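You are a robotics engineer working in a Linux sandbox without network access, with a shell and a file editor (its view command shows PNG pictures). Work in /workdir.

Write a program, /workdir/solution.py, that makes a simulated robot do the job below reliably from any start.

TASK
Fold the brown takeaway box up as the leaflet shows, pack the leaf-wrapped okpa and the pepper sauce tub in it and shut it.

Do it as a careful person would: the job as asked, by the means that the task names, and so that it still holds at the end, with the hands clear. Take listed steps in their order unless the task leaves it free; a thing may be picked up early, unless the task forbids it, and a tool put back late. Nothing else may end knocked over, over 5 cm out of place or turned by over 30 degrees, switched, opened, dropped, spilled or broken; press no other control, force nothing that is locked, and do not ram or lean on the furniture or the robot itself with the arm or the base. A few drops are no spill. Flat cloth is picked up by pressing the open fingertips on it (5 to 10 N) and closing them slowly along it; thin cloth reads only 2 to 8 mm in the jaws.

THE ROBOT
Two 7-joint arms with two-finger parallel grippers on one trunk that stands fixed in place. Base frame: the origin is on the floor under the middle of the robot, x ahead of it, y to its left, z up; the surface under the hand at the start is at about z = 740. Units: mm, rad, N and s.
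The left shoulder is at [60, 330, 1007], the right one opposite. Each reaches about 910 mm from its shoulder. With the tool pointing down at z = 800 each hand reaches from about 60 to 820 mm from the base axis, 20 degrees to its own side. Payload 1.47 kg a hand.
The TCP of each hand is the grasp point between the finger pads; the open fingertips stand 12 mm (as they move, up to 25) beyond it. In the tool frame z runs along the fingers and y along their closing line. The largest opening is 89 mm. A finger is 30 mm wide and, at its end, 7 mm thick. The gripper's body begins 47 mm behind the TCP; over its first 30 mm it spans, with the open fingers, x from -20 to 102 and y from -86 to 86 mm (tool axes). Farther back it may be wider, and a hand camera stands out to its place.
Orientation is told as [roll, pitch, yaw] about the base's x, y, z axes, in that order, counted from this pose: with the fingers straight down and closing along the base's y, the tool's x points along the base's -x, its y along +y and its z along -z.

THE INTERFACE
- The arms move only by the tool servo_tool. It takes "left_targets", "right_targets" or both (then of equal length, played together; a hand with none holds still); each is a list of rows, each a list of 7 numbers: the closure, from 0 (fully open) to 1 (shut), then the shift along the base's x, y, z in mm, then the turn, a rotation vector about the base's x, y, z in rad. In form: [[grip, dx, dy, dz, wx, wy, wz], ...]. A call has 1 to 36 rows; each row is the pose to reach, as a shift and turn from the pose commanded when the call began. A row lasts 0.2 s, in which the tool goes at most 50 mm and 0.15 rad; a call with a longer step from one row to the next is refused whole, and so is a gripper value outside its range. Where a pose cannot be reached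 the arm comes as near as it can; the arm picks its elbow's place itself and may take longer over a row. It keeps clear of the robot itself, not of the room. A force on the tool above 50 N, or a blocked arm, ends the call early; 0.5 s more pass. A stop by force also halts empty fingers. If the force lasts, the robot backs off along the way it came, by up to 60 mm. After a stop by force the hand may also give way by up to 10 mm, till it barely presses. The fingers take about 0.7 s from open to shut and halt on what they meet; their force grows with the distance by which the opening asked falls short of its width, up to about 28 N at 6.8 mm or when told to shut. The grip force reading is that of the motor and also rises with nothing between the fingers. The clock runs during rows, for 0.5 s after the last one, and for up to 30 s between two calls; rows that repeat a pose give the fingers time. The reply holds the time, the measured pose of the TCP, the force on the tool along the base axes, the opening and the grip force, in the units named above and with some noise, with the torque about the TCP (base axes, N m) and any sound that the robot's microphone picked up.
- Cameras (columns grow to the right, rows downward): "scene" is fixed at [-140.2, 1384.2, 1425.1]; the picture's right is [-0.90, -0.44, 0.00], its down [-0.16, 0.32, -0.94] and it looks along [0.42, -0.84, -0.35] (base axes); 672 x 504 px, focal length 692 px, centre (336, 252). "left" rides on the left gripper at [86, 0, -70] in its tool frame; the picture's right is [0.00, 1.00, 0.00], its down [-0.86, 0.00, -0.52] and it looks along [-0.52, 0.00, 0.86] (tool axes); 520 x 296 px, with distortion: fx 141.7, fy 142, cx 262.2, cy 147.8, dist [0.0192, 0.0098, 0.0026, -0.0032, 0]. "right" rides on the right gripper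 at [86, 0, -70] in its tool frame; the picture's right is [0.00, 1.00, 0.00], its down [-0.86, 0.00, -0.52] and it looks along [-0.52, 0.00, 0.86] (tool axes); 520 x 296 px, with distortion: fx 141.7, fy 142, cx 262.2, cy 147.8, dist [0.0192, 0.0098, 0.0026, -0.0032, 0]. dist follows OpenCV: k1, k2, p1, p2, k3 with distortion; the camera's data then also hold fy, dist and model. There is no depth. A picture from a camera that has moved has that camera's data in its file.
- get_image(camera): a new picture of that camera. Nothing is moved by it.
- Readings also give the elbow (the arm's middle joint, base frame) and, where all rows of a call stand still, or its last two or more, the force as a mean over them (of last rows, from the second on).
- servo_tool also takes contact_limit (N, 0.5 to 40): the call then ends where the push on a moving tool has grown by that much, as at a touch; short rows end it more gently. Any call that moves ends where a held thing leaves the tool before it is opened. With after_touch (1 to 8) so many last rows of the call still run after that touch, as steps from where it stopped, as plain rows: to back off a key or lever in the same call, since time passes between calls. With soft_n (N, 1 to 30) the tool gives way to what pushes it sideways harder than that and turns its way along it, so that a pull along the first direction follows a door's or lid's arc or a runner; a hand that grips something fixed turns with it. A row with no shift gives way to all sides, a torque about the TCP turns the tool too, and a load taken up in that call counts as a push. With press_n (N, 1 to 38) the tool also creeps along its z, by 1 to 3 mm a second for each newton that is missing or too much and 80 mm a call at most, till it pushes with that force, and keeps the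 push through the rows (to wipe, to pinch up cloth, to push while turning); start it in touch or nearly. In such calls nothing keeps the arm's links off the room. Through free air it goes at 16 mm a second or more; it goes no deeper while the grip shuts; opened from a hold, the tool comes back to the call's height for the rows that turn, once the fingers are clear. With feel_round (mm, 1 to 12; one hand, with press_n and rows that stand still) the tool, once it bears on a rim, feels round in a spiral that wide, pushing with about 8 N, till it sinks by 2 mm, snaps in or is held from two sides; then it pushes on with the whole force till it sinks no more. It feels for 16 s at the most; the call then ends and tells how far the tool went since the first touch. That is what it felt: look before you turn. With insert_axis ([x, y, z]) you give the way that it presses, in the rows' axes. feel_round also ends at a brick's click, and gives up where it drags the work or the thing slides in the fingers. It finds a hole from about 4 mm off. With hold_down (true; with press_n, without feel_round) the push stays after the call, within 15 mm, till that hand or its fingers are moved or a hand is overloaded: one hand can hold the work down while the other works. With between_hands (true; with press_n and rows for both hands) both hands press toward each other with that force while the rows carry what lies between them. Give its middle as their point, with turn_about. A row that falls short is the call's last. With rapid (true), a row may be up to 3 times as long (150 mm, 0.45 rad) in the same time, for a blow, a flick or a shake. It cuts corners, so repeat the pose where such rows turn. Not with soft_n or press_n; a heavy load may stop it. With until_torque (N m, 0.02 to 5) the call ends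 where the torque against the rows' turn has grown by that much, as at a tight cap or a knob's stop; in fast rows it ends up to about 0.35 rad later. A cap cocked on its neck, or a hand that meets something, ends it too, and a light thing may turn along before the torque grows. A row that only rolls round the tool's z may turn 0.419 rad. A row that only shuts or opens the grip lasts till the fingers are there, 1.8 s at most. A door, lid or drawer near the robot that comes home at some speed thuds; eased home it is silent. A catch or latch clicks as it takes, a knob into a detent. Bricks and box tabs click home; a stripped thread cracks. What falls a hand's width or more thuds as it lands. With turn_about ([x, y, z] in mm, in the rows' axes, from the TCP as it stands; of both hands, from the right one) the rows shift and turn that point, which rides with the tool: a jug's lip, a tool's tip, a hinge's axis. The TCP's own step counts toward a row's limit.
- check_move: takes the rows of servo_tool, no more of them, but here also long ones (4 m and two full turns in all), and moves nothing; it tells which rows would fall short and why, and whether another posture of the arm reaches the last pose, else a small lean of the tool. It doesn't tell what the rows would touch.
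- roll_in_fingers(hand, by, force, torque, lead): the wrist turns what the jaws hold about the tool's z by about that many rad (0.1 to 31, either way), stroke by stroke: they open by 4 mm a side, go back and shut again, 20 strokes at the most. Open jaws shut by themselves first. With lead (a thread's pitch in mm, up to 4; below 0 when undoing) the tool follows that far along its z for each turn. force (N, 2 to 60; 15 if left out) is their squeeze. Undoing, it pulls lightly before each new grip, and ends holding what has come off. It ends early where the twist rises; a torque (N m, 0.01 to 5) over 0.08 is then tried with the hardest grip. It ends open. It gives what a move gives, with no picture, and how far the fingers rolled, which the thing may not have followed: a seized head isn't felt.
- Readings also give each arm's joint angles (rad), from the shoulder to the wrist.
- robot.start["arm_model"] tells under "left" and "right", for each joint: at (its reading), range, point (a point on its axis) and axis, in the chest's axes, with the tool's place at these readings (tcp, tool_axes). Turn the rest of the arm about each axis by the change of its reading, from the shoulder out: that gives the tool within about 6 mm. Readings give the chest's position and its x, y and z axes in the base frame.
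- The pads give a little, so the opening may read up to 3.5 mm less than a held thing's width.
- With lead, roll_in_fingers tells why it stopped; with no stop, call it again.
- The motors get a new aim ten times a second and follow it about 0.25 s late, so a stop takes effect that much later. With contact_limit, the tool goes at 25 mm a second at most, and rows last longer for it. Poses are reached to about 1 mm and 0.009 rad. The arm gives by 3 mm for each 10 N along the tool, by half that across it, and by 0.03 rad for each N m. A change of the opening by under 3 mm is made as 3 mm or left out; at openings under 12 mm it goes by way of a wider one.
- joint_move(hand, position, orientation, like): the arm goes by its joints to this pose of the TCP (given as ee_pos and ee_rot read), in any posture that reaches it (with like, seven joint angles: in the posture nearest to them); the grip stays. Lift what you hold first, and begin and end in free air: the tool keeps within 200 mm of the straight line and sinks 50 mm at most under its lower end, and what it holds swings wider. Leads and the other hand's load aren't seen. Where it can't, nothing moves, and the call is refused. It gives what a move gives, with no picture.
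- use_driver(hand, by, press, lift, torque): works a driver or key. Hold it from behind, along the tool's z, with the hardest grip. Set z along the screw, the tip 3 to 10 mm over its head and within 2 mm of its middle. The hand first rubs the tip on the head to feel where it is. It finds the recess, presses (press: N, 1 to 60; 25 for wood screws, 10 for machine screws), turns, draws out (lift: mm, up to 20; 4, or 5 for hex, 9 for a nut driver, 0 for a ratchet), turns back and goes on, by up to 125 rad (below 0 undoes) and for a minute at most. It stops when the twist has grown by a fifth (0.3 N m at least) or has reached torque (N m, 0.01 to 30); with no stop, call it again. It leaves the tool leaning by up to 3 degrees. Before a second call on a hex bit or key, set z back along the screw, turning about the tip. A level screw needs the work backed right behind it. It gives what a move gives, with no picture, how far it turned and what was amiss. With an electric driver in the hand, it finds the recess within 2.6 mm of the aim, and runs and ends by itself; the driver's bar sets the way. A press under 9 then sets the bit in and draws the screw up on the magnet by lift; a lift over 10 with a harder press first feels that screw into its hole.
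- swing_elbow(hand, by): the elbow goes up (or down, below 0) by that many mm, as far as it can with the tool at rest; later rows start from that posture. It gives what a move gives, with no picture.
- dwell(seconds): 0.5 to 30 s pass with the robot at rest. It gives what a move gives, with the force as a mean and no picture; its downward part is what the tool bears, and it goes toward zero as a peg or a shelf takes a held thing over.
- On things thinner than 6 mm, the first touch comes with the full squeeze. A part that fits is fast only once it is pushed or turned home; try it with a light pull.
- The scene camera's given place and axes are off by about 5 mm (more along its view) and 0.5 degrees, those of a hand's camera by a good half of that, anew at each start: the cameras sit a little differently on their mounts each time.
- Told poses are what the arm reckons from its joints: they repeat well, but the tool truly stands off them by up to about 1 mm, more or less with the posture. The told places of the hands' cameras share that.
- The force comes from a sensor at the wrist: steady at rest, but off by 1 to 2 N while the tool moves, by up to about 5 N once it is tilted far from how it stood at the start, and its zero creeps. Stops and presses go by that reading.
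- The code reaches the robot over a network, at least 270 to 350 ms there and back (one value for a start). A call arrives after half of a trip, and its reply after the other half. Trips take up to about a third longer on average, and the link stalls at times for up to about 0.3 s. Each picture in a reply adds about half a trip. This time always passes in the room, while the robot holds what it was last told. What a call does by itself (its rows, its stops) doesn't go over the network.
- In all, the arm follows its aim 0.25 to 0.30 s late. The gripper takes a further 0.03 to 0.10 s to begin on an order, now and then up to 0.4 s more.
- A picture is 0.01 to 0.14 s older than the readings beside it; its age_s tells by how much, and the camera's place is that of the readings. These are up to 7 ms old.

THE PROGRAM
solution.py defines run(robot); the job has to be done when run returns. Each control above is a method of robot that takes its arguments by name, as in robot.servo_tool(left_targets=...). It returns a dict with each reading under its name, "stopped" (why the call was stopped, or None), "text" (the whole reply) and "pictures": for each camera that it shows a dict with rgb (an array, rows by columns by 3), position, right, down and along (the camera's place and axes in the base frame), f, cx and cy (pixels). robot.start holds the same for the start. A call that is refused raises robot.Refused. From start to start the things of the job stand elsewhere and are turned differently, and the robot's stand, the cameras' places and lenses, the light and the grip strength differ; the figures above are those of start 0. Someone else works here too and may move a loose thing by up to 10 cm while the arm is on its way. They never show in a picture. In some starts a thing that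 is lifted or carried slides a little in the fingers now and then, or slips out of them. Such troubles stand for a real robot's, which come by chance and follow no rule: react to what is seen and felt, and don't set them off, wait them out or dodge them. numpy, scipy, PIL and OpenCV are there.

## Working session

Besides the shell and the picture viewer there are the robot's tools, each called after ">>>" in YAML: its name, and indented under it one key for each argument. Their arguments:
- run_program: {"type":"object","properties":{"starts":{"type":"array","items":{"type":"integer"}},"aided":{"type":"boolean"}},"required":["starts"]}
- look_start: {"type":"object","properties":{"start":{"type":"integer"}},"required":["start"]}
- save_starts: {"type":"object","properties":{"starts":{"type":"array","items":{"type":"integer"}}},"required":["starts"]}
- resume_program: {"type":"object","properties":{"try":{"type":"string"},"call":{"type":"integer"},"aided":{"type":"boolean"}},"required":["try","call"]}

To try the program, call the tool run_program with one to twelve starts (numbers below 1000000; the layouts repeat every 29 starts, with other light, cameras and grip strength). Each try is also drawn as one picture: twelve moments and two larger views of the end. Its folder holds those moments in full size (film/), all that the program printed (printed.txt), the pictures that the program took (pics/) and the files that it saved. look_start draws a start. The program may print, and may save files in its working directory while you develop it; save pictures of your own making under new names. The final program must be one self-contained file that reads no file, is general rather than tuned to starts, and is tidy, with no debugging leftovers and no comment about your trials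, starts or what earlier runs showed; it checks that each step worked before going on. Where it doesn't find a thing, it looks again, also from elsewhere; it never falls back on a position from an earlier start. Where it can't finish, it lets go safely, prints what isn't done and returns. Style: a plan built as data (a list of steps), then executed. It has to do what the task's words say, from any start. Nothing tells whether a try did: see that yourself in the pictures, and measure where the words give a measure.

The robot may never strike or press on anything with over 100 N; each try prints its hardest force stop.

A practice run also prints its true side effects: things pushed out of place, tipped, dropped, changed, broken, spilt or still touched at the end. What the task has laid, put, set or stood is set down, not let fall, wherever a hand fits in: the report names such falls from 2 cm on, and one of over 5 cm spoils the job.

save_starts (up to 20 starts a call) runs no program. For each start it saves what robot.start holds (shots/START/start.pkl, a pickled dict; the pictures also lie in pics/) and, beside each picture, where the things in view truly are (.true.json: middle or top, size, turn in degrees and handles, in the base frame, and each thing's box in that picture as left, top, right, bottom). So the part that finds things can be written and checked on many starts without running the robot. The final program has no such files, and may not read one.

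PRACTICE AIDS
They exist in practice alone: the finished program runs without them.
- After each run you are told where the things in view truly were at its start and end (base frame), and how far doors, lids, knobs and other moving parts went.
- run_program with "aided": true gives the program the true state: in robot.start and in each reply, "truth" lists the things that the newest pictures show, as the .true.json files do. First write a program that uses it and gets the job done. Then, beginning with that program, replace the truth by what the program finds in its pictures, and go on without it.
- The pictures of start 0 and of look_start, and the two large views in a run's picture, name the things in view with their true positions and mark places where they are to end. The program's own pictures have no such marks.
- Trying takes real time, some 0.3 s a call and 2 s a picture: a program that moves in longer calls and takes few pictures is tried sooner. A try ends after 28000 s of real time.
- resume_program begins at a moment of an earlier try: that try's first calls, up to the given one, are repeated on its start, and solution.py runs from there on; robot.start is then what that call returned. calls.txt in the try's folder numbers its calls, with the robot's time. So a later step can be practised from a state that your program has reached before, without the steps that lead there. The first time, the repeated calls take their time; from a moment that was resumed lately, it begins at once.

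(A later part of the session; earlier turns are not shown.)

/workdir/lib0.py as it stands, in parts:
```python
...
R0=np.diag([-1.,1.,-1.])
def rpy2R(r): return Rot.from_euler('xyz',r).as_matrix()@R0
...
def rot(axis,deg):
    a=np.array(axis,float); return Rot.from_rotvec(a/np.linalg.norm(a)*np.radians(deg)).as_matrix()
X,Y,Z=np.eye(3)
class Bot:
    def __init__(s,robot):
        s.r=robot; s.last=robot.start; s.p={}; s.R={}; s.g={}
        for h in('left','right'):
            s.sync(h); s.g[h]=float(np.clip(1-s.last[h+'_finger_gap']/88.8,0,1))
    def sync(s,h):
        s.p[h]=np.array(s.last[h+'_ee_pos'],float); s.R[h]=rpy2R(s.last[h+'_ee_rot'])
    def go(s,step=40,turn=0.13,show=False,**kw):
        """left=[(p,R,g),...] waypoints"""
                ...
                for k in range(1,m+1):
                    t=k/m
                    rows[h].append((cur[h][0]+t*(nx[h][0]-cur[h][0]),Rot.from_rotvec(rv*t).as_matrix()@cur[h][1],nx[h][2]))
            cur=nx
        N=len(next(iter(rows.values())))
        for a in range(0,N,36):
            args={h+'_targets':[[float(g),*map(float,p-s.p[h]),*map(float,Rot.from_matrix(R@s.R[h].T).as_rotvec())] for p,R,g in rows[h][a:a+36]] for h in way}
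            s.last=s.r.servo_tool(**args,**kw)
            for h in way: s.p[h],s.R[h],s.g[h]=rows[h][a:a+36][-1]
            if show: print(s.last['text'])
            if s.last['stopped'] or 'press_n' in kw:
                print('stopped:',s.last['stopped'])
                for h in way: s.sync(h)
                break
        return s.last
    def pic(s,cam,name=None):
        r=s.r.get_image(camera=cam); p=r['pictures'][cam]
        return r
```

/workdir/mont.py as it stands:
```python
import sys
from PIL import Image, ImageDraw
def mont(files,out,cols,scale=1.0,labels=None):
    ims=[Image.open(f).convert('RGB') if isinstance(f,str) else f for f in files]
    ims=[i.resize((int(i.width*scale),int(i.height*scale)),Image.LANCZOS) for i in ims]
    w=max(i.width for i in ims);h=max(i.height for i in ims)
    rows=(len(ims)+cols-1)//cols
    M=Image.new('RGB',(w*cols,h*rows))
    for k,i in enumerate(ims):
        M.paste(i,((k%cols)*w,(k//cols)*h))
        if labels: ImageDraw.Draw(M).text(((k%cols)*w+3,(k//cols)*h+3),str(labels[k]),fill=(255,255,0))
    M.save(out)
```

View /workdir/v/a.png

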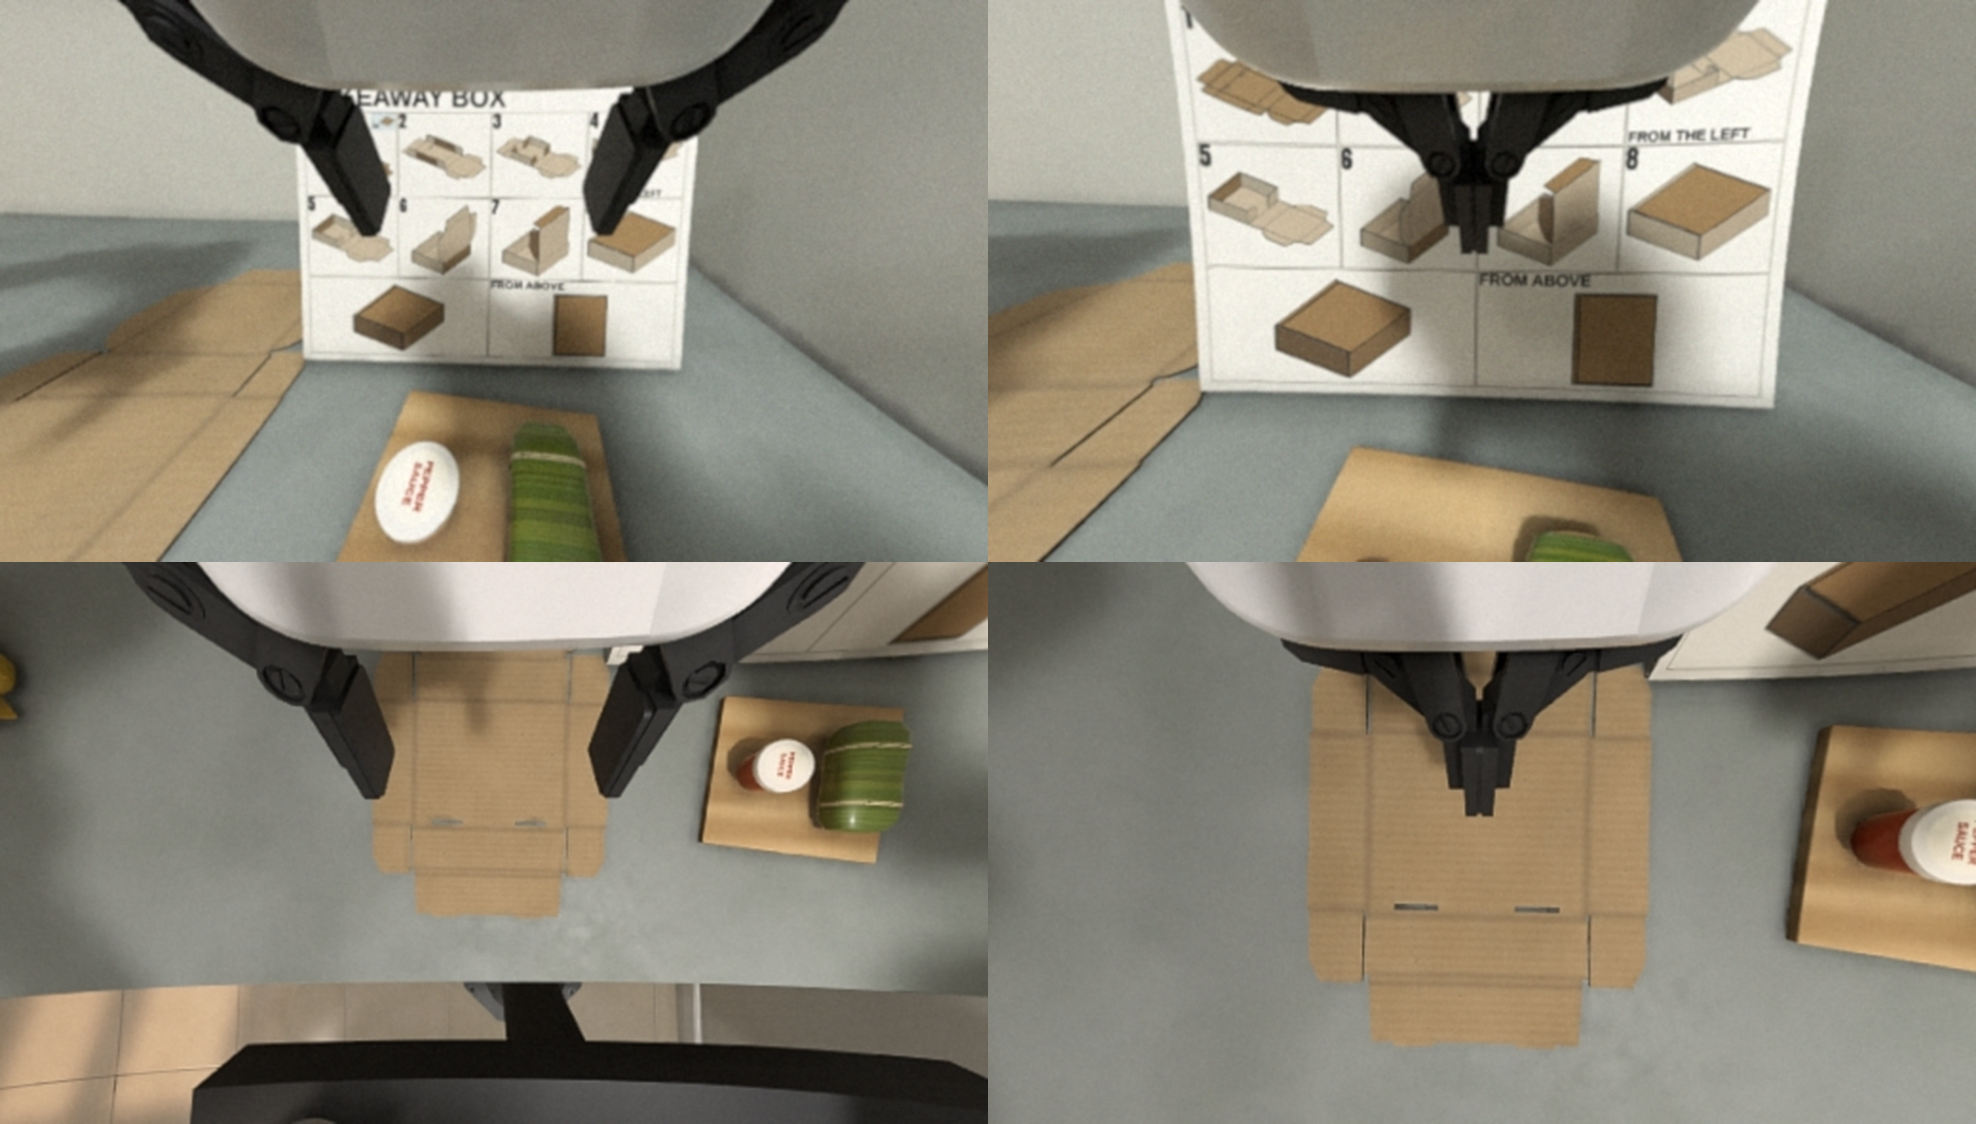

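```bash
cd /workdir; cat > rect.py <<'E'
import numpy as np, json, cv2
from PIL import Image, ImageDraw
def load(path):
    c=json.load(open(path+'.json')); c['rgb']=np.array(Image.open(path+'.png').convert('RGB')); return c
def project(c,P):
    d=np.asarray(P,float)-np.array(c['position']); z=d@np.array(c['along']); z=np.where(z<1,np.nan,z)
    x=d@np.array(c['right'])/z; y=d@np.array(c['down'])/z
    if 'dist' in c:
        k1,k2,p1,p2,k3=c['dist']; r=x*x+y*y; s=1+k1*r+k2*r*r+k3*r**3
        x,y=x*s+2*p1*x*y+p2*(r+2*x*x), y*s+p1*(r+2*y*y)+2*p2*x*y
    return np.stack([c['f']*x+c['cx'],c.get('fy',c['f'])*y+c['cy']],-1)
def rectify(c,o,psi,ur,vr,s,z=743):
    u=np.arange(ur[1],ur[0],-1/s); v=np.arange(vr[1],vr[0],-1/s)
    V,U=np.meshgrid(v,u); a=np.radians(psi)
    P=np.stack([o[0]+U*np.cos(a)-V*np.sin(a),o[1]+U*np.sin(a)+V*np.cos(a),U*0+z],-1)
    q=np.nan_to_num(project(c,P),nan=-10).astype(np.float32)-0.5
    return cv2.remap(c['rgb'],q[...,0],q[...,1],cv2.INTER_CUBIC)
E
python3 - <<'E'
import sys; sys.path.insert(0,'/workdir')
from rect import *
ims=[]
for path,o,psi in [('shots/10/pics/000_scene',(539,119),-1.2),('shots/7/pics/000_scene',(480,283),80)]:
    im=Image.fromarray(rectify(load(path),o,psi,(-200,340),(-160,160),2.6)); d=ImageDraw.Draw(im)
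    for u in range(-200,341,20):
        d.text((0,(340-u)*2.6-5),str(u),fill=(255,255,0))
        for v in range(-160,161,20): d.ellipse([(160-v)*2.6-1,(340-u)*2.6-1,(160-v)*2.6+1,(340-u)*2.6+1],fill=(0,0,255))
    for v in range(-160,161,20): d.text(((160-v)*2.6-8,0),str(v),fill=(255,255,0))
    ims.append(im)
from mont import mont
mont(ims,'v/a.png',2)
# part geometry in the box frame, averaged over starts
import collections
acc=collections.defaultdict(list)
for s in range(29):
    T={}
    for c in ['scene','left','right']:
        for t in json.load(open(f'/workdir/shots/{s}/pics/000_{c}.true.json'))['things']: T[t['name']]=t
    b=T['brown takeaway box']; a=np.radians(b['yaw']+90)
    M=np.array([[np.cos(a),np.sin(a),0],[-np.sin(a),np.cos(a),0],[0,0,1]])
    for n,t in T.items():
        for k in('centre','pivot','handles','top'):
            if k in t and ('takeaway' in n or 'leaflet' in n): acc[n[19:] if 'take' in n else n,k].append(M@(np.array(t[k]).reshape(3)-b['centre']))
    if 'box leaflet' in T: print(s,T['box leaflet'])
for k in sorted(acc): print(k,np.mean(acc[k],0).round(1),len(acc[k]))
E
```

```text
1 {'name': 'box leaflet', 'centre': [821.0, -198.0, 873.0], 'size': [420.0, 193.0, 265.0], 'yaw': -106.0, 'tilt': 0, 'foot_top_z': [740.0, 1005.0], 'box': [171, 183, 329, 272]}
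4 {'name': 'box leaflet', 'centre': [748.0, -246.0, 873.0], 'size': [420.0, 193.0, 265.0], 'yaw': -107.0, 'tilt': 0, 'foot_top_z': [740.0, 1005.0], 'box': [166, 121, 377, 275]}
6 {'name': 'box leaflet', 'centre': [716.0, -114.0, 873.0], 'size': [420.0, 193.0, 265.0], 'yaw': -93.0, 'tilt': 0, 'foot_top_z': [740.0, 1005.0], 'box': [53, 145, 327, 292]}
7 {'name': 'box leaflet', 'centre': [664.0, -104.0, 873.0], 'size': [420.0, 193.0, 265.0], 'yaw': -111.0, 'tilt': 0, 'foot_top_z': [740.0, 1005.0], 'box': [90, 122, 335, 275]}
8 {'name': 'box leaflet', 'centre': [704.0, -333.0, 873.0], 'size': [420.0, 193.0, 265.0], 'yaw': -98.0, 'tilt': 0, 'foot_top_z': [740.0, 1005.0], 'box': [114, 129, 345, 260]}
9 {'name': 'box leaflet', 'centre': [732.0, -185.0, 873.0], 'size': [420.0, 193.0, 265.0], 'yaw': -89.0, 'tilt': 0, 'foot_top_z': [740.0, 1005.0], 'box': [133, 160, 314, 276]}
11 {'name': 'box leaflet', 'centre': [590.0, -181.0, 873.0], 'size': [420.0, 193.0, 265.0], 'yaw': -91.0, 'tilt': 0, 'foot_top_z': [740.0, 1005.0], 'box': [-17, 111, 306, 291]}
14 {'name': 'box leaflet', 'centre': [832.0, -107.0, 873.0], 'size': [420.0, 193.0, 265.0], 'yaw': -80.0, 'tilt': 0, 'foot_top_z': [740.0, 1005.0], 'box': [177, 187, 320, 260]}
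17 {'name': 'box leaflet', 'centre': [674.0, -348.0, 873.0], 'size': [420.0, 193.0, 265.0], 'yaw': -99.0, 'tilt': 0, 'foot_top_z': [740.0, 1005.0], 'box': [150, 151, 338, 271]}
19 {'name': 'box leaflet', 'centre': [691.0, -359.0, 873.0], 'size': [420.0, 193.0, 265.0], 'yaw': -92.0, 'tilt': 0, 'foot_top_z': [740.0, 1005.0], 'box': [188, 154, 353, 254]}
20 {'name': 'box leaflet', 'centre': [703.0, -167.0, 873.0], 'size': [420.0, 193.0, 265.0], 'yaw': -86.0, 'tilt': 0, 'foot_top_z': [740.0, 1005.0], 'box': [115, 149, 312, 270]}
21 {'name': 'box leaflet', 'centre': [679.0, -345.0, 873.0], 'size': [420.0, 193.0, 265.0], 'yaw': -93.0, 'tilt': 0, 'foot_top_z': [740.0, 1005.0], 'box': [48, 135, 291, 288]}
22 {'name': 'box leaflet', 'centre': [873.0, -308.0, 873.0], 'size': [420.0, 193.0, 265.0], 'yaw': -104.0, 'tilt': 0, 'foot_top_z': [740.0, 1005.0], 'box': [144, 164, 331, 280]}
24 {'name': 'box leaflet', 'centre': [674.0, -373.0, 873.0], 'size': [420.0, 193.0, 265.0], 'yaw': -107.0, 'tilt': 0, 'foot_top_z': [740.0, 1005.0], 'box': [186, 129, 381, 266]}
25 {'name': 'box leaflet', 'centre': [561.0, -219.0, 873.0], 'size': [420.0, 193.0, 265.0], 'yaw': -92.0, 'tilt': 0, 'foot_top_z': [740.0, 1005.0], 'box': [46, 108, 347, 279]}
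27 {'name': 'box leaflet', 'centre': [697.0, -338.0, 873.0], 'size': [420.0, 193.0, 265.0], 'yaw': -72.0, 'tilt': 0, 'foot_top_z': [740.0, 1005.0], 'box': [139, 134, 326, 268]}
28 {'name': 'box leaflet', 'centre': [639.0, -376.0, 873.0], 'size': [420.0, 193.0, 265.0], 'yaw': -75.0, 'tilt': 0, 'foot_top_z': [740.0, 1005.0], 'box': [99, 122, 348, 290]}
('', 'centre') [0. 0. 0.] 29
('back wall', 'centre') [101.8   0.    0. ] 28
('back wall', 'pivot') [76.5 -0.   0. ] 28
('box leaflet', 'centre') [ 111.6 -383.4  132. ] 17
('front wall', 'centre') [-101.7    0.     0. ] 25
('front wall', 'pivot') [-76.7   0.1   0. ] 25
('inner wall', 'centre') [-1.582e+02  1.000e-01  0.000e+00] 20
('inner wall', 'handles') [-1.748e+02  1.000e-01  0.000e+00] 20
('inner wall', 'pivot') [-1.334e+02  1.000e-01  0.000e+00] 20
('inside', 'top') [ 1.6 -0.   2. ] 29
('left back ear', 'centre') [101.2 116.5   0. ] 28
('left back ear', 'handles') [122.7 106.5   0. ] 28
('left back ear', 'pivot') [ 73.2 117.2   0. ] 28
('left front ear', 'centre') [-102.6  116.5    0. ] 27
('left front ear', 'handles') [-125.3  106.5    0. ] 27
('left front ear', 'pivot') [-73.3 117.3   0. ] 27
('left lid wing', 'centre') [201.2 106.4   0. ] 13
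('left lid wing', 'handles') [212.9 121.3   0. ] 13
('left lid wing', 'pivot') [198.1  87.3   0. ] 13
('left side', 'centre') [ -0.  116.6   0. ] 29
('left side', 'pivot') [ 0.  91.5  0. ] 29
('lid', 'centre') [198.2  -0.2   0. ] 19
('lid', 'pivot') [126.5  -0.2   0. ] 19
('lid flap', 'centre') [ 2.903e+02 -1.000e-01  0.000e+00] 6
('lid flap', 'handles') [ 3.036e+02 -1.000e-01  0.000e+00] 6
('lid flap', 'pivot') [269.7   0.    0. ] 6
('right back ear', 'centre') [ 101.2 -116.5    0. ] 27
('right back ear', 'handles') [ 122.7 -112.3    0. ] 27
('right back ear', 'pivot') [  73.2 -117.3    0. ] 27
('right front ear', 'centre') [-102.6 -116.6    0. ] 20
('right front ear', 'handles') [-125.3 -112.5    0. ] 20
('right front ear', 'pivot') [ -73.2 -117.3    0. ] 20
('right lid wing', 'centre') [ 201.4 -106.     0. ] 11
('right lid wing', 'handles') [ 212.9 -120.8    0. ] 11
('right lid wing', 'pivot') [198.4 -87.    0. ] 11
('right side', 'centre') [  -0.  -116.6    0. ] 27
('right side', 'pivot') [ -0.  -91.5   0. ] 27
('wall top', 'centre') [-1.302e+02  1.000e-01  0.000e+00] 23
('wall top', 'pivot') [-1.267e+02  1.000e-01  0.000e+00] 23
```

View /workdir/v/a.png

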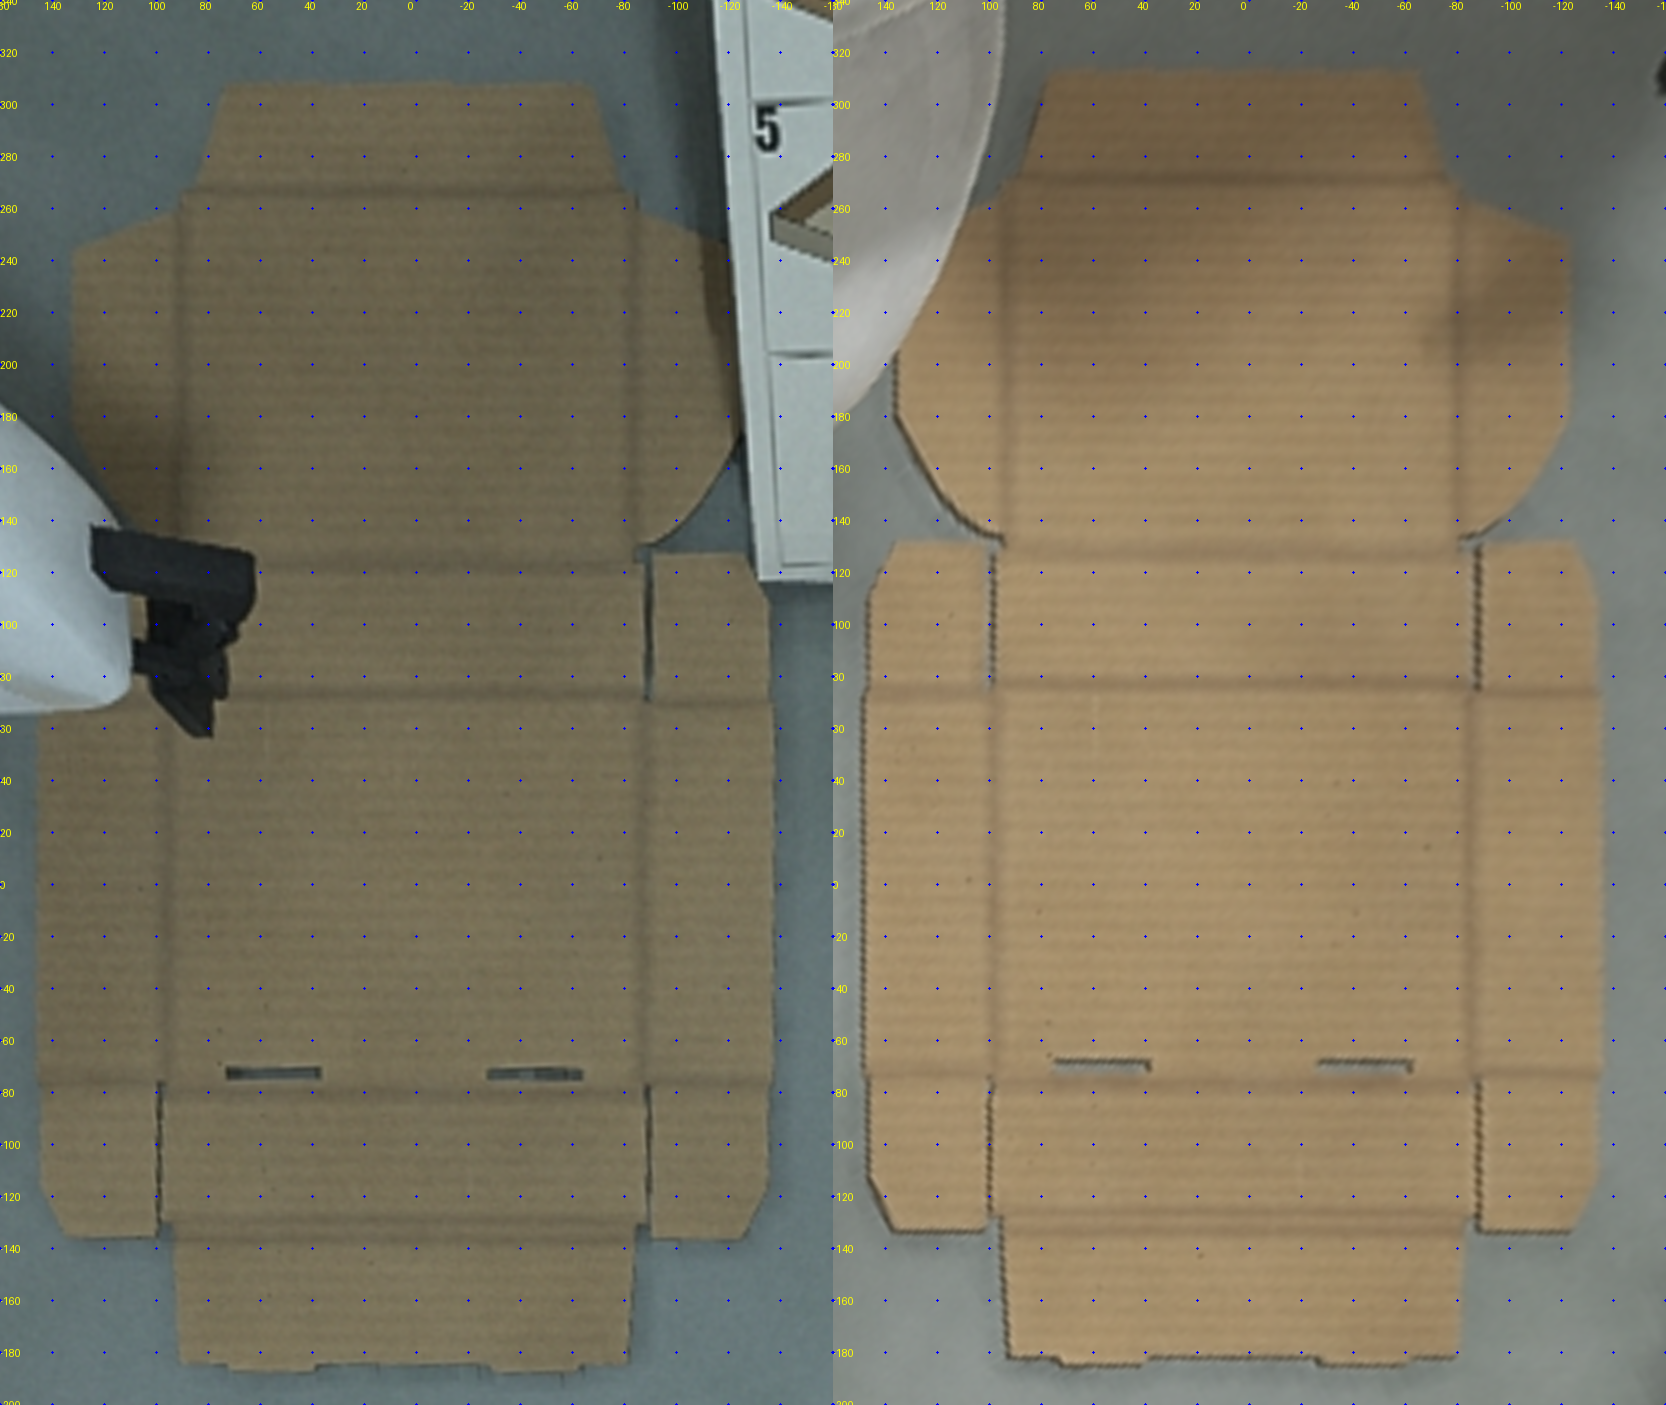

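```bash
cd /workdir; cat >> lib0.py <<'E'
def truth(r):
    return {t['name'].replace('brown takeaway box ',''):t for t in r['truth']}
def angles(r):
    T=truth(r); s=' '.join(f"{''.join(w[0] for w in n.split()).upper()}={t['now']:.0f}" for n,t in sorted(T.items()) if 'now' in t)
    b=T.get('brown takeaway box')
    return s+(f" box={b['centre']},{b['yaw']},t{b['tilt']}" if b else '')
class Frame:
    def __init__(s,o,psi): s.o=np.array([o[0],o[1],740.]); s.M=rot(Z,psi); s.psi=psi
    def P(s,u,v,w): return s.o+s.M@np.array([u,v,w])
    def inv(s,p): return s.M.T@(np.array(p)-s.o)
def true_frame(r):
    T=truth(r); b=T['brown takeaway box']; c=np.array(b['centre'][:2]); psi=b['yaw']+90
    return Frame(c,psi)
def tiplen(g):
    a=0.85*g; return 59.1+35.465*np.sin(a)+42.039*np.cos(a)+61-150
def tip(F,uvw,R=np.eye(3),g=1):
    RR=F.M@R@R0; return (F.P(*uvw)-RR[:,2]*tiplen(g),RR,g)
def rep(b,F,tag=''):
    r=b.last; s=f"{tag} t={r['time']}"
    for h in('left','right'):
        R=rpy2R(r[h+'_ee_rot']); p=np.array(r[h+'_ee_pos'])+R[:,2]*tiplen(b.g[h])
        s+=f" {h[0]}:{F.inv(p).round(1).tolist()} F{(F.M.T@r[h+'_ft_force']).round(1).tolist()}"
    ex=[l for l in r['text'].split('\n') if not l.startswith(('time','left_','right_','chest','left joints','right joints','taken','stops so','hardest'))]
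    print(s,angles(r) if 'truth' in r else '',ex if ex else '')
E
cat > e.py <<'E'
def run(robot):
    b=Bot(robot); F=true_frame(robot.start)
    RH=rot(X,25)@rot(Z,0)
    b.go(right=tip(F,(0,-50,120),RH),left=tip(F,(0,155,120)))
    b.go(right=tip(F,(0,-50,15),RH),left=tip(F,(0,155,10))); rep(b,F,'above')
    b.go(right=[tip(F,(0,-50,10),RH)]*10,press_n=12,hold_down=True); rep(b,F,'hold'); print(b.last['text'])
    b.go(left=tip(F,(0,155,-5)),contact_limit=3,step=1); rep(b,F,'table')
    w0=F.inv(b.p['left'])[2]-tiplen(1); print('w0',w0)
    b.go(left=[tip(F,(0,155,w0+1))]*3); rep(b,F,'up')
    b.go(left=tip(F,(0,140,w0+1)),contact_limit=3,step=0.7); rep(b,F,'edge')
    v0=F.inv(b.p['left'])[1]
    b.pic('scene'); b.pic('left')
    for a in (0,3,6,10,15,20,30,40,50,60):
        t=np.radians(a)
        b.go(left=[tip(F,(0,v0-50*(1-np.cos(t))-0.3,w0+1+50*np.sin(t)))]*3,step=2); rep(b,F,f'a{a}')
    b.pic('scene'); b.pic('left')
    b.go(left=[tip(F,(0,v0+5,40))]*3); rep(b,F,'off')
    b.go(left=[tip(F,(0,v0+5,15))]*3); rep(b,F,'off')
    for v in (100,90,80,70,60):
        b.go(left=[tip(F,(0,v,25))]*3,step=5); rep(b,F,f'v{v}')
        b.go(left=[tip(F,(0,v+35,25))]*3,step=10); rep(b,F,f'  off')
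    b.pic('scene'); b.pic('left')
    for i in range(3):
        b.last=robot.dwell(seconds=10); rep(b,F,'dwell')
E
cat lib0.py e.py > solution.py
```

```text
(no output)
```

>>> run_program:
  starts: [21]
  aided: true

```text
start 21: the program ran to its end; ended at 101 s after 37 calls; force stops 0; side effects: order box is still touched; picture: runs/005_start21/film.png
truly, at the start (base frame, mm): brown takeaway box middle [535.0, 137.0, 741.0], turned -77.0 degrees; leaf-wrapped okpa middle [437.0, -225.0, 765.0], turned -131.0 degrees; brown takeaway box inside top [536.0, 137.0, 743.0], turned -77.0 degrees; pepper sauce tub middle [375.0, -165.0, 764.0], turned -134.0 degrees; serving board middle [407.0, -196.0, 744.0], turned -134.0 degrees; brown takeaway box inner wall middle [381.0, 100.0, 741.0], turned to -0.0 degrees (shut 90.0, open 0.0); box leaflet middle [679.0, -345.0, 873.0], turned -93.0 degrees; brown takeaway box wall top middle [408.0, 107.0, 741.0], turned to -0.0 degrees (shut 90.0, open 0.0); brown takeaway box front wall middle [436.0, 113.0, 741.0], turned to -0.0 degrees (shut 90.0, open 0.0); brown takeaway box left front ear middle [408.0, 227.0, 741.0], turned to -0.0 degrees (shut 90.0, open 0.0); brown takeaway box right front ear middle [462.0, 0.0, 741.0], turned to -0.0 degrees (shut 90.0, open 0.0); brown takeaway box left side middle [508.0, 251.0, 741.0], turned to 0.0 degrees (shut 90.0, open 0.0); brown takeaway box right side middle [562.0, 24.0, 741.0], turned to 0.0 degrees (shut 90.0, open 0.0); brown takeaway box back wall middle [634.0, 161.0, 741.0], turned to -0.0 degrees (shut 90.0, open 0.0); brown takeaway box left back ear middle [606.0, 274.0, 741.0], turned to 0.0 degrees (shut 90.0, open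 0.0); brown takeaway box right back ear middle [660.0, 47.0, 741.0], turned to 0.0 degrees (shut 90.0, open 0.0)
truly, at the end (base frame, mm): brown takeaway box middle [536.0, 141.0, 741.0], turned -77.0 degrees; leaf-wrapped okpa middle [437.0, -225.0, 765.0], turned -131.0 degrees; brown takeaway box inside top [538.0, 142.0, 743.0], turned -77.0 degrees; pepper sauce tub middle [375.0, -165.0, 764.0], turned -134.0 degrees; brown takeaway box left side middle [509.0, 255.0, 741.0], turned to 0.0 degrees (shut 90.0, open 0.0); brown takeaway box right side middle [563.0, 28.0, 742.0], turned to 0.0 degrees (shut 90.0, open 0.0); brown takeaway box left front ear middle [410.0, 231.0, 742.0], turned to 0.0 degrees (shut 90.0, open 0.0); brown takeaway box left back ear middle [608.0, 278.0, 742.0], turned to 0.1 degrees (shut 90.0, open 0.0); brown takeaway box back wall middle [635.0, 165.0, 741.0], turned to 0.0 degrees (shut 90.0, open 0.0); brown takeaway box front wall middle [437.0, 118.0, 742.0], turned to 0.0 degrees (shut 90.0, open 0.0); brown takeaway box right back ear middle [661.0, 51.0, 742.0], turned to 0.0 degrees (shut 90.0, open 0.0); brown takeaway box right front ear middle [463.0, 4.0, 742.0], turned to 0.0 degrees (shut 90.0, open 0.0); brown takeaway box wall top middle [409.0, 112.0, 742.0], turned to -0.0 degrees (shut 90.0, open 0.0); brown takeaway box inner wall middle [382.0, 105.0, 742.0], turned to -0.0 degrees (shut 90.0, open 0.0); brown takeaway box lid middle [729.0, 187.0, 742.0], turned to -0.0 degrees (shut 90.0, open 0.0); brown takeaway box right lid wing middle [757.0, 84.0, 742.0], turned to 0.0 degrees (shut 90.0, open 0.0)
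truly, parts that move: brown takeaway box inner wall turns from 90 (shut) to 0 (open) degrees: -0 at the start, -0 to -0 on the way, -0 at the end; brown takeaway box wall top turns from 90 (shut) to 0 (open) degrees: -0 at the start, -0 to -0 on the way, -0 at the end; brown takeaway box front wall turns from 90 (shut) to 0 (open) degrees: -0 at the start, -0 to -0 on the way, 0 at the end; brown takeaway box left front ear turns from 90 (shut) to 0 (open) degrees: -0 at the start, -0 to -0 on the way, 0 at the end; brown takeaway box right front ear turns from 90 (shut) to 0 (open) degrees: -0 at the start, -0 to -0 on the way, 0 at the end; brown takeaway box left side turns from 90 (shut) to 0 (open) degrees: 0 at the start, 0 to 0 on the way, 0 at the end; brown takeaway box right side turns from 90 (shut) to 0 (open) degrees: 0 at the start, 0 to 0 on the way, 0 at the end; brown takeaway box back wall turns from 90 (shut) to 0 (open) degrees: -0 at the start, -0 to -0 on the way, 0 at the end
6] F[0.1, 0.2, 0.2] r:[3.2, -43.0, 3.6] F[-0.7, -3.4, 11.1] BW=0 FW=0 IW=-0 LBE=0 LFE=0 LS=0 L=-0 RBE=0 RFE=0 RLW=0 RS=0 WT=-0 box=[536.0, 141.0, 741.0],-77.0,t0 
  off t=46.5 l:[-0.8, 135.3, 23.7] F[0.2, -0.1, 0.1] r:[3.2, -43.0, 3.6] F[-0.6, -3.7, 11.2] BW=0 FW=0 IW=-0 LBE=0 LFE=0 LS=0 L=-0 RBE=0 RFE=0 RLW=0 RS=0 WT=-0 box=[536.0, 141.0, 741.0],-77.0,t0 
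v90 t=49.6 l:[-0.6, 90.7, 23.2] F[-0.0, -0.1, 0.2] r:[3.2, -43.0, 3.6] F[-0.5, -3.3, 11.2] BW=0 FW=0 IW=-0 LBE=0 LFE=0 LS=0 L=-0 RBE=0 RFE=0 RLW=0 RS=0 WT=-0 box=[536.0, 141.0, 741.0],-77.0,t0 
  off t=51.6 l:[-0.8, 125.1, 24.0] F[-0.1, -0.3, 0.0] r:[3.2, -42.9, 3.6] F[-0.6, -3.5, 11.3] BW=0 FW=0 IW=-0 LBE=0 LFE=0 LS=0 L=-0 RBE=0 RFE=0 RLW=0 RS=0 WT=-0 box=[536.0, 141.0, 741.0],-77.0,t0 
v80 t=54.9 l:[-0.4, 80.6, 23.6] F[0.1, -0.1, 0.3] r:[3.2, -42.8, 3.6] F[-0.4, -3.2, 10.9] BW=0 FW=0 IW=-0 LBE=0 LFE=0 LS=0 L=-0 RBE=0 RFE=0 RLW=0 RS=0 WT=-0 box=[536.0, 141.0, 741.0],-77.0,t0 
  off t=56.9 l:[-0.3, 115.2, 23.8] F[0.1, -0.2, 0.1] r:[3.2, -42.7, 3.6] F[-0.5, -3.0, 11.1] BW=0 FW=0 IW=-0 LBE=0 LFE=0 LLW=-0 LS=0 L=-0 RBE=0 RFE=0 RS=0 WT=-0 box=[536.0, 141.0, 741.0],-77.0,t0 
v70 t=60.2 l:[-0.6, 70.4, 23.1] F[0.4, 0.0, 0.1] r:[3.1, -42.7, 3.7] F[-0.4, -3.1, 10.9] BW=0 FW=0 IW=-0 LBE=0 LFE=0 LS=0 L=-0 RBE=0 RFE=0 RLW=0 RS=0 WT=-0 box=[536.0, 141.0, 741.0],-77.0,t0 
  off t=62.3 l:[-0.6, 105.4, 23.8] F[0.1, -0.2, 0.3] r:[3.1, -42.7, 3.7] F[-0.2, -2.7, 10.7] BW=0 FW=0 IW=-0 LBE=0 LFE=0 LS=0 L=-0 RBE=0 RFE=0 RLW=0 RS=0 WT=-0 box=[536.0, 141.0, 741.0],-77.0,t0 
v60 t=65.4 l:[-0.4, 60.7, 23.2] F[0.2, -0.0, 0.0] r:[3.1, -42.7, 3.7] F[-0.2, -2.8, 11.0] BW=0 FW=0 IW=-0 LBE=0 LFE=0 LS=0 L=-0 RBE=0 RFE=0 RLW=0 RS=0 WT=-0 box=[536.0, 141.0, 741.0],-77.0,t0 
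  off t=67.5 l:[-0.4, 95.9, 23.9] F[0.1, -0.3, 0.3] r:[3.2, -42.6, 3.7] F[-0.2, -2.8, 11.0] BW=0 FW=0 IW=-0 LBE=0 LFE=0 LS=0 L=-0 RBE=0 RFE=0 RLW=0 RS=0 WT=-0 box=[536.0, 141.0, 741.0],-77.0,t0 
dwell t=79.4 l:[-0.3, 95.9, 23.9] F[0.2, -0.3, 0.2] r:[3.2, -42.5, 3.7] F[0.1, -2.4, 10.8] BW=0 FW=0 IW=-0 LBE=0 LFE=0 LS=0 L=-0 RBE=0 RFE=0 RLW=0 RS=0 WT=-0 box=[536.0, 141.0, 741.0],-77.0,t0 
dwell t=90.2 l:[-0.3, 95.9, 23.9] F[0.1, -0.2, 0.3] r:[3.2, -42.4, 3.8] F[-0.1, -1.8, 11.8] BW=0 FW=0 IW=-0 LBE=0 LFE=0 LS=0 L=-0 RBE=0 RFE=0 RLW=0 RS=0 WT=-0 box=[536.0, 141.0, 741.0],-77.0,t0 
dwell t=101.1 l:[-0.3, 95.9, 23.9] F[0.2, -0.6, 0.1] r:[3.3, -42.3, 3.8] F[0.1, -1.6, 11.6] BW=0 FW=0 IW=-0 LBE=0 LFE=0 LS=0 L=-0 RBE=0 RFE=0 RLW=0 RS=0 WT=-0 box=[536.0, 141.0, 741.0],-77.0,t0
```

```bash
cd /workdir; grep -v "^left_\|^right_\|^chest" runs/005_start21/printed.txt | sed 's/BW=.*LS=/LS=/; s/ L=.*box/ box/' | head -24 | cut -c1-330
```

```text
above t=5.5 l:[-0.3, 155.2, 9.8] F[-0.0, -0.1, 0.1] r:[0.7, -50.4, 15.6] F[0.9, -1.1, -0.3] LS=0 RBE=0 RFE=-0 RLW=0 RS=0 WT=-0 box=[535.0, 137.0, 741.0],-77.0,t0 
stopped: None
hold t=8.5 l:[-0.4, 155.0, 10.0] F[0.0, 0.1, 0.1] r:[2.3, -44.5, 3.7] F[-2.0, -4.5, 10.6] LS=0 box=[536.0, 140.0, 741.0],-77.0,t0 
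time: 8.5
right joints allow a turn about the tool's z of: [5.585, -0.698]
stopped: stopped in row 13 (left hand): the force on the tool changed by as much as was asked; the commanded pose now lies on the row's line, as far along as the tool got
table t=11.8 l:[-0.4, 154.3, 0.0] F[-0.1, 0.1, 0.2] r:[2.6, -44.1, 3.6] F[-2.1, -4.8, 12.1] LS=0 box=[536.0, 140.0, 741.0],-77.0,t0 ["stopped in row 13 (left hand): the force on the tool changed by as much as was asked; the commanded pose now lies on the row's line, as far along as the tool got"]
w0 0.010808961840751863
up t=13.2 l:[0.3, 155.3, 0.8] F[-0.0, -0.1, 0.3] r:[2.7, -43.9, 3.6] F[-1.9, -4.8, 11.9] LS=0 box=[536.0, 141.0, 741.0],-77.0,t0 
stopped: stopped in row 11 (left hand): the force on the tool changed by as much as was asked; the commanded pose now lies on the row's line, as far along as the tool got
edge t=16.4 l:[0.4, 149.5, 2.4] F[0.2, -0.4, 1.5] r:[2.8, -43.8, 3.6] F[-0.8, -3.8, 11.2] LS=-0 box=[536.0, 141.0, 741.0],-77.0,t0 ["stopped in row 11 (left hand): the force on the tool changed by as much as was asked; the commanded pose now lies on the row's line, as far along as the tool got"]
a0 t=18.9 l:[0.7, 149.8, 1.6] F[-1.1, 0.4, 5.7] r:[2.8, -43.8, 3.6] F[-0.7, -3.5, 11.0] LS=-0 box=[536.0, 141.0, 741.0],-77.0,t0 
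a3 t=20.7 l:[-0.2, 149.4, 2.6] F[1.2, 0.9, 2.5] r:[2.8, -43.7, 3.6] F[-0.7, -3.6, 11.1] LS=-0 box=[536.0, 141.0, 741.0],-77.0,t0 
a6 t=22.3 l:[-0.5, 150.0, 4.0] F[0.1, 0.2, 0.0] r:[2.8, -43.7, 3.6] F[-0.6, -3.6, 11.3] LS=0 box=[536.0, 141.0, 741.0],-77.0,t0 
a10 t=23.9 l:[0.1, 148.7, 7.9] F[0.0, 0.1, 0.1] r:[2.8, -43.7, 3.6] F[-0.6, -3.7, 11.2] LS=0 box=[536.0, 141.0, 741.0],-77.0,t0 
a15 t=25.8 l:[-0.1, 147.8, 12.3] F[0.1, -0.0, 0.2] r:[2.8, -43.6, 3.6] F[-0.7, -3.5, 11.3] LS=0 box=[536.0, 141.0, 741.0],-77.0,t0 
a20 t=27.6 l:[-0.2, 146.6, 16.5] F[0.1, 0.2, 0.0] r:[2.8, -43.6, 3.6] F[-0.5, -3.3, 11.2] LS=0 box=[536.0, 141.0, 741.0],-77.0,t0 
a30 t=29.9 l:[0.0, 142.8, 24.5] F[0.2, 0.1, 0.2] r:[2.9, -43.5, 3.6] F[-0.5, -3.2, 10.9] LS=0 box=[536.0, 141.0, 741.0],-77.0,t0 
a40 t=32.2 l:[-0.4, 137.6, 31.9] F[0.0, 0.0, 0.0] r:[2.9, -43.4, 3.6] F[-0.5, -3.3, 11.1] LS=0 box=[536.0, 141.0, 741.0],-77.0,t0 
a50 t=34.6 l:[-0.3, 131.9, 37.9] F[0.2, -0.1, 0.1] r:[3.0, -43.4, 3.6] F[-0.8, -3.9, 11.3] LS=0 box=[536.0, 141.0, 741.0],-77.0,t0 
a60 t=36.8 l:[-0.8, 124.4, 43.1] F[0.3, 0.0, 0.2] r:[3.1, -43.2, 3.6] F[-0.7, -3.4, 11.1] LS=0 box=[536.0, 141.0, 741.0],-77.0,t0 
off t=39.3 l:[-0.4, 154.7, 38.7] F[0.3, -0.1, 0.1] r:[3.1, -43.2, 3.6] F[-0.4, -3.2, 11.0] LS=0 box=[536.0, 141.0, 741.0],-77.0,t0 
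off t=40.7 l:[-0.4, 155.1, 13.1] F[0.1, -0.1, 0.4] r:[3.1, -43.1, 3.6] F[-0.7, -3.6, 11.0] LS=0 box=[536.0, 141.0, 741.0],-77.0,t0 
v100 t=44.4 l:[-0.3, 100.1, 23.6] F[0.1, 0.2, 0.2] r:[3.2, -43.0, 3.6] F[-0.7, -3.4, 11.1] LS=0 box=[536.0, 141.0, 741.0],-77.0,t0 
```

```bash
cd /workdir; python3 - <<'E'
s=open('lib0.py').read()
s=s.replace("""            for h in way: s.p[h],s.R[h],s.g[h]=rows[h][a:a+36][-1]
            if show: print(s.last['text'])
            if s.last['stopped'] or 'press_n' in kw:
                print('stopped:',s.last['stopped'])
                for h in way: s.sync(h)
                break
""","""            before={h:(s.p[h],s.R[h],s.g[h]) for h in way}
            for h in way: s.p[h],s.R[h],s.g[h]=rows[h][a:a+36][-1]
            if show: log(s.last['text'])
            st=s.last['stopped']
            if st and "row's line" in st:
                k=int(st.split('row ')[1].split()[0])
                for h in way:
                    path=[before[h]]+rows[h][a:a+36]; m=np.array(s.last[h+'_ee_pos']); best=None
                    for j in range(max(0,k-4),k):
                        A,B=path[j],path[j+1]; d=B[0]-A[0]; t=np.clip((m-A[0])@d/max(d@d,1e-9),0,1); q=A[0]+t*d
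                        if best is None or np.linalg.norm(q-m)<=best[0]: best=(np.linalg.norm(q-m),q,B[1])
                    s.p[h],s.R[h]=best[1:]
                break
            if st or 'press_n' in kw:
                if st: log('stopped:',st)
                for h in way: s.sync(h)
                break
""")
s=s.replace("class Bot:","""def log(*a):
    with open('log.txt','a') as f: print(*a,file=f)
class Bot:""")
s=s.replace("print(s,angles(r) if 'truth' in r else '',ex if ex else '')","log(s,angles(r) if 'truth' in r else '',[e[:90] for e in ex] if ex else '')")
s=s.replace("""for n,t in sorted(T.items()) if 'now' in t)""","""for n,t in sorted(T.items()) if abs(t.get('now',0))>0.6)""")
s=s.replace("""f" box={b['centre']},{b['yaw']},t{b['tilt']}" if b""","""" box=%d,%d,%d,%d,t%d"%(*b['centre'],b['yaw'],b['tilt']) if b""")
s=s.replace("""s+=f" {h[0]}:{F.inv(p).round(1).tolist()} F{(F.M.T@r[h+'_ft_force']).round(1).tolist()}\"""","""s+=" %s:%.1f,%.1f,%.1f F%.1f,%.1f,%.1f"%(h[0],*F.inv(p),*(F.M.T@r[h+'_ft_force']))""")
open('lib0.py','w').write(s)
E
cat > e.py <<'E'
def run(robot):
    b=Bot(robot); F=true_frame(robot.start)
    RH=rot(X,25)
    b.go(right=tip(F,(0,-60,120),RH),left=tip(F,(0,155,120)))
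    b.go(right=tip(F,(0,-60,12),RH),left=tip(F,(0,155,10))); rep(b,F,'above')
    b.go(right=[tip(F,(0,-60,2),RH)]*3); rep(b,F,'hold')
    def trial(name,R,g,off,w):
        log(name)
        b.go(left=tip(F,(0,141.7+off+4,25),R,g)); b.go(left=[tip(F,(0,141.7+off+4,w+3),R,g)]*3)
        b.go(left=[tip(F,(0,141.7+off+4,w),R,g)]*3); rep(b,F,' down')
        f0=F.M.T@b.last['left_ft_force']
        v=141.7+off+1.0
        for k in range(8):
            b.go(left=[tip(F,(0,v,w),R,g)]*3,step=1.5); rep(b,F,' in')
            f=F.M.T@b.last['left_ft_force']
            if f[1]-f0[1]>2: break
            v-=0.5
        for h in (2,4,7,12):
            b.go(left=[tip(F,(0,v-50+np.sqrt(2500-h*h),w+h),R,g)]*3,step=1); rep(b,F,' up')
        b.go(left=tip(F,(0,v+8,w+12),R,g)); rep(b,F,' off')
    trial('back face',np.eye(3),1,7,0.2)
    trial('side face',rot(Z,-90),1,15,0.2)
    trial('back face tilted',rot(X,-12),1,7,1.5)
E
cat lib0.py e.py > solution.py
```

```text
(no output)
```

>>> run_program:
  starts: [21]
  aided: true

```text
start 21: the program ran to its end; ended at 67 s after 37 calls; force stops 0; side effects: order box is still touched; picture: runs/006_start21/film.png
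truly, at the start (base frame, mm): brown takeaway box middle [535.0, 137.0, 741.0], turned -77.0 degrees; leaf-wrapped okpa middle [437.0, -225.0, 765.0], turned -131.0 degrees; brown takeaway box inside top [536.0, 137.0, 743.0], turned -77.0 degrees; pepper sauce tub middle [375.0, -165.0, 764.0], turned -134.0 degrees; serving board middle [407.0, -196.0, 744.0], turned -134.0 degrees; brown takeaway box inner wall middle [381.0, 100.0, 741.0], turned to -0.0 degrees (shut 90.0, open 0.0); box leaflet middle [679.0, -345.0, 873.0], turned -93.0 degrees; brown takeaway box wall top middle [408.0, 107.0, 741.0], turned to -0.0 degrees (shut 90.0, open 0.0); brown takeaway box front wall middle [436.0, 113.0, 741.0], turned to -0.0 degrees (shut 90.0, open 0.0); brown takeaway box left front ear middle [408.0, 227.0, 741.0], turned to -0.0 degrees (shut 90.0, open 0.0); brown takeaway box right front ear middle [462.0, 0.0, 741.0], turned to -0.0 degrees (shut 90.0, open 0.0); brown takeaway box left side middle [508.0, 251.0, 741.0], turned to 0.0 degrees (shut 90.0, open 0.0); brown takeaway box right side middle [562.0, 24.0, 741.0], turned to 0.0 degrees (shut 90.0, open 0.0); brown takeaway box back wall middle [634.0, 161.0, 741.0], turned to -0.0 degrees (shut 90.0, open 0.0); brown takeaway box left back ear middle [606.0, 274.0, 741.0], turned to 0.0 degrees (shut 90.0, open 0.0); brown takeaway box right back ear middle [660.0, 47.0, 741.0], turned to 0.0 degrees (shut 90.0, open 0.0)
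truly, at the end (base frame, mm): brown takeaway box middle [535.0, 136.0, 741.0], turned -76.0 degrees; leaf-wrapped okpa middle [437.0, -225.0, 765.0], turned -131.0 degrees; brown takeaway box inside top [537.0, 137.0, 743.0], turned -76.0 degrees; pepper sauce tub middle [375.0, -165.0, 764.0], turned -134.0 degrees; brown takeaway box right side middle [563.0, 23.0, 742.0], turned to 1.2 degrees (shut 90.0, open 0.0); brown takeaway box left side middle [508.0, 250.0, 742.0], turned to 0.7 degrees (shut 90.0, open 0.0); brown takeaway box left back ear middle [606.0, 273.0, 742.0], turned to -0.0 degrees (shut 90.0, open 0.0); brown takeaway box right front ear middle [463.0, -1.0, 742.0], turned to 0.0 degrees (shut 90.0, open 0.0); brown takeaway box right back ear middle [661.0, 47.0, 742.0], turned to 0.0 degrees (shut 90.0, open 0.0); brown takeaway box left front ear middle [408.0, 226.0, 742.0], turned to -0.0 degrees (shut 90.0, open 0.0); brown takeaway box front wall middle [436.0, 113.0, 742.0], turned to 0.0 degrees (shut 90.0, open 0.0); brown takeaway box back wall middle [634.0, 160.0, 741.0], turned to 0.0 degrees (shut 90.0, open 0.0); brown takeaway box wall top middle [409.0, 106.0, 742.0], turned to -0.0 degrees (shut 90.0, open 0.0); brown takeaway box inner wall middle [382.0, 99.0, 742.0], turned to -0.0 degrees (shut 90.0, open 0.0); brown takeaway box right lid wing middle [756.0, 81.0, 742.0], turned to 0.2 degrees (shut 90.0, open 0.0); brown takeaway box left lid wing middle [706.0, 287.0, 742.0], turned to 0.0 degrees (shut 90.0, open 0.0)
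truly, parts that move: brown takeaway box inner wall turns from 90 (shut) to 0 (open) degrees: -0 at the start, -0 to -0 on the way, -0 at the end; brown takeaway box wall top turns from 90 (shut) to 0 (open) degrees: -0 at the start, -0 to -0 on the way, -0 at the end; brown takeaway box front wall turns from 90 (shut) to 0 (open) degrees: -0 at the start, -0 to -0 on the way, 0 at the end; brown takeaway box left front ear turns from 90 (shut) to 0 (open) degrees: -0 at the start, -0 to -0 on the way, -0 at the end; brown takeaway box right front ear turns from 90 (shut) to 0 (open) degrees: -0 at the start, -0 to -0 on the way, 0 at the end; brown takeaway box left side turns from 90 (shut) to 0 (open) degrees: 0 at the start, 0 to 3.8 on the way, 0.7 at the end; brown takeaway box right side turns from 90 (shut) to 0 (open) degrees: 0 at the start, 0 to 1.2 on the way, 1.2 at the end; brown takeaway box back wall turns from 90 (shut) to 0 (open) degrees: -0 at the start, -0 to 0.4 on the way, 0 at the end
```

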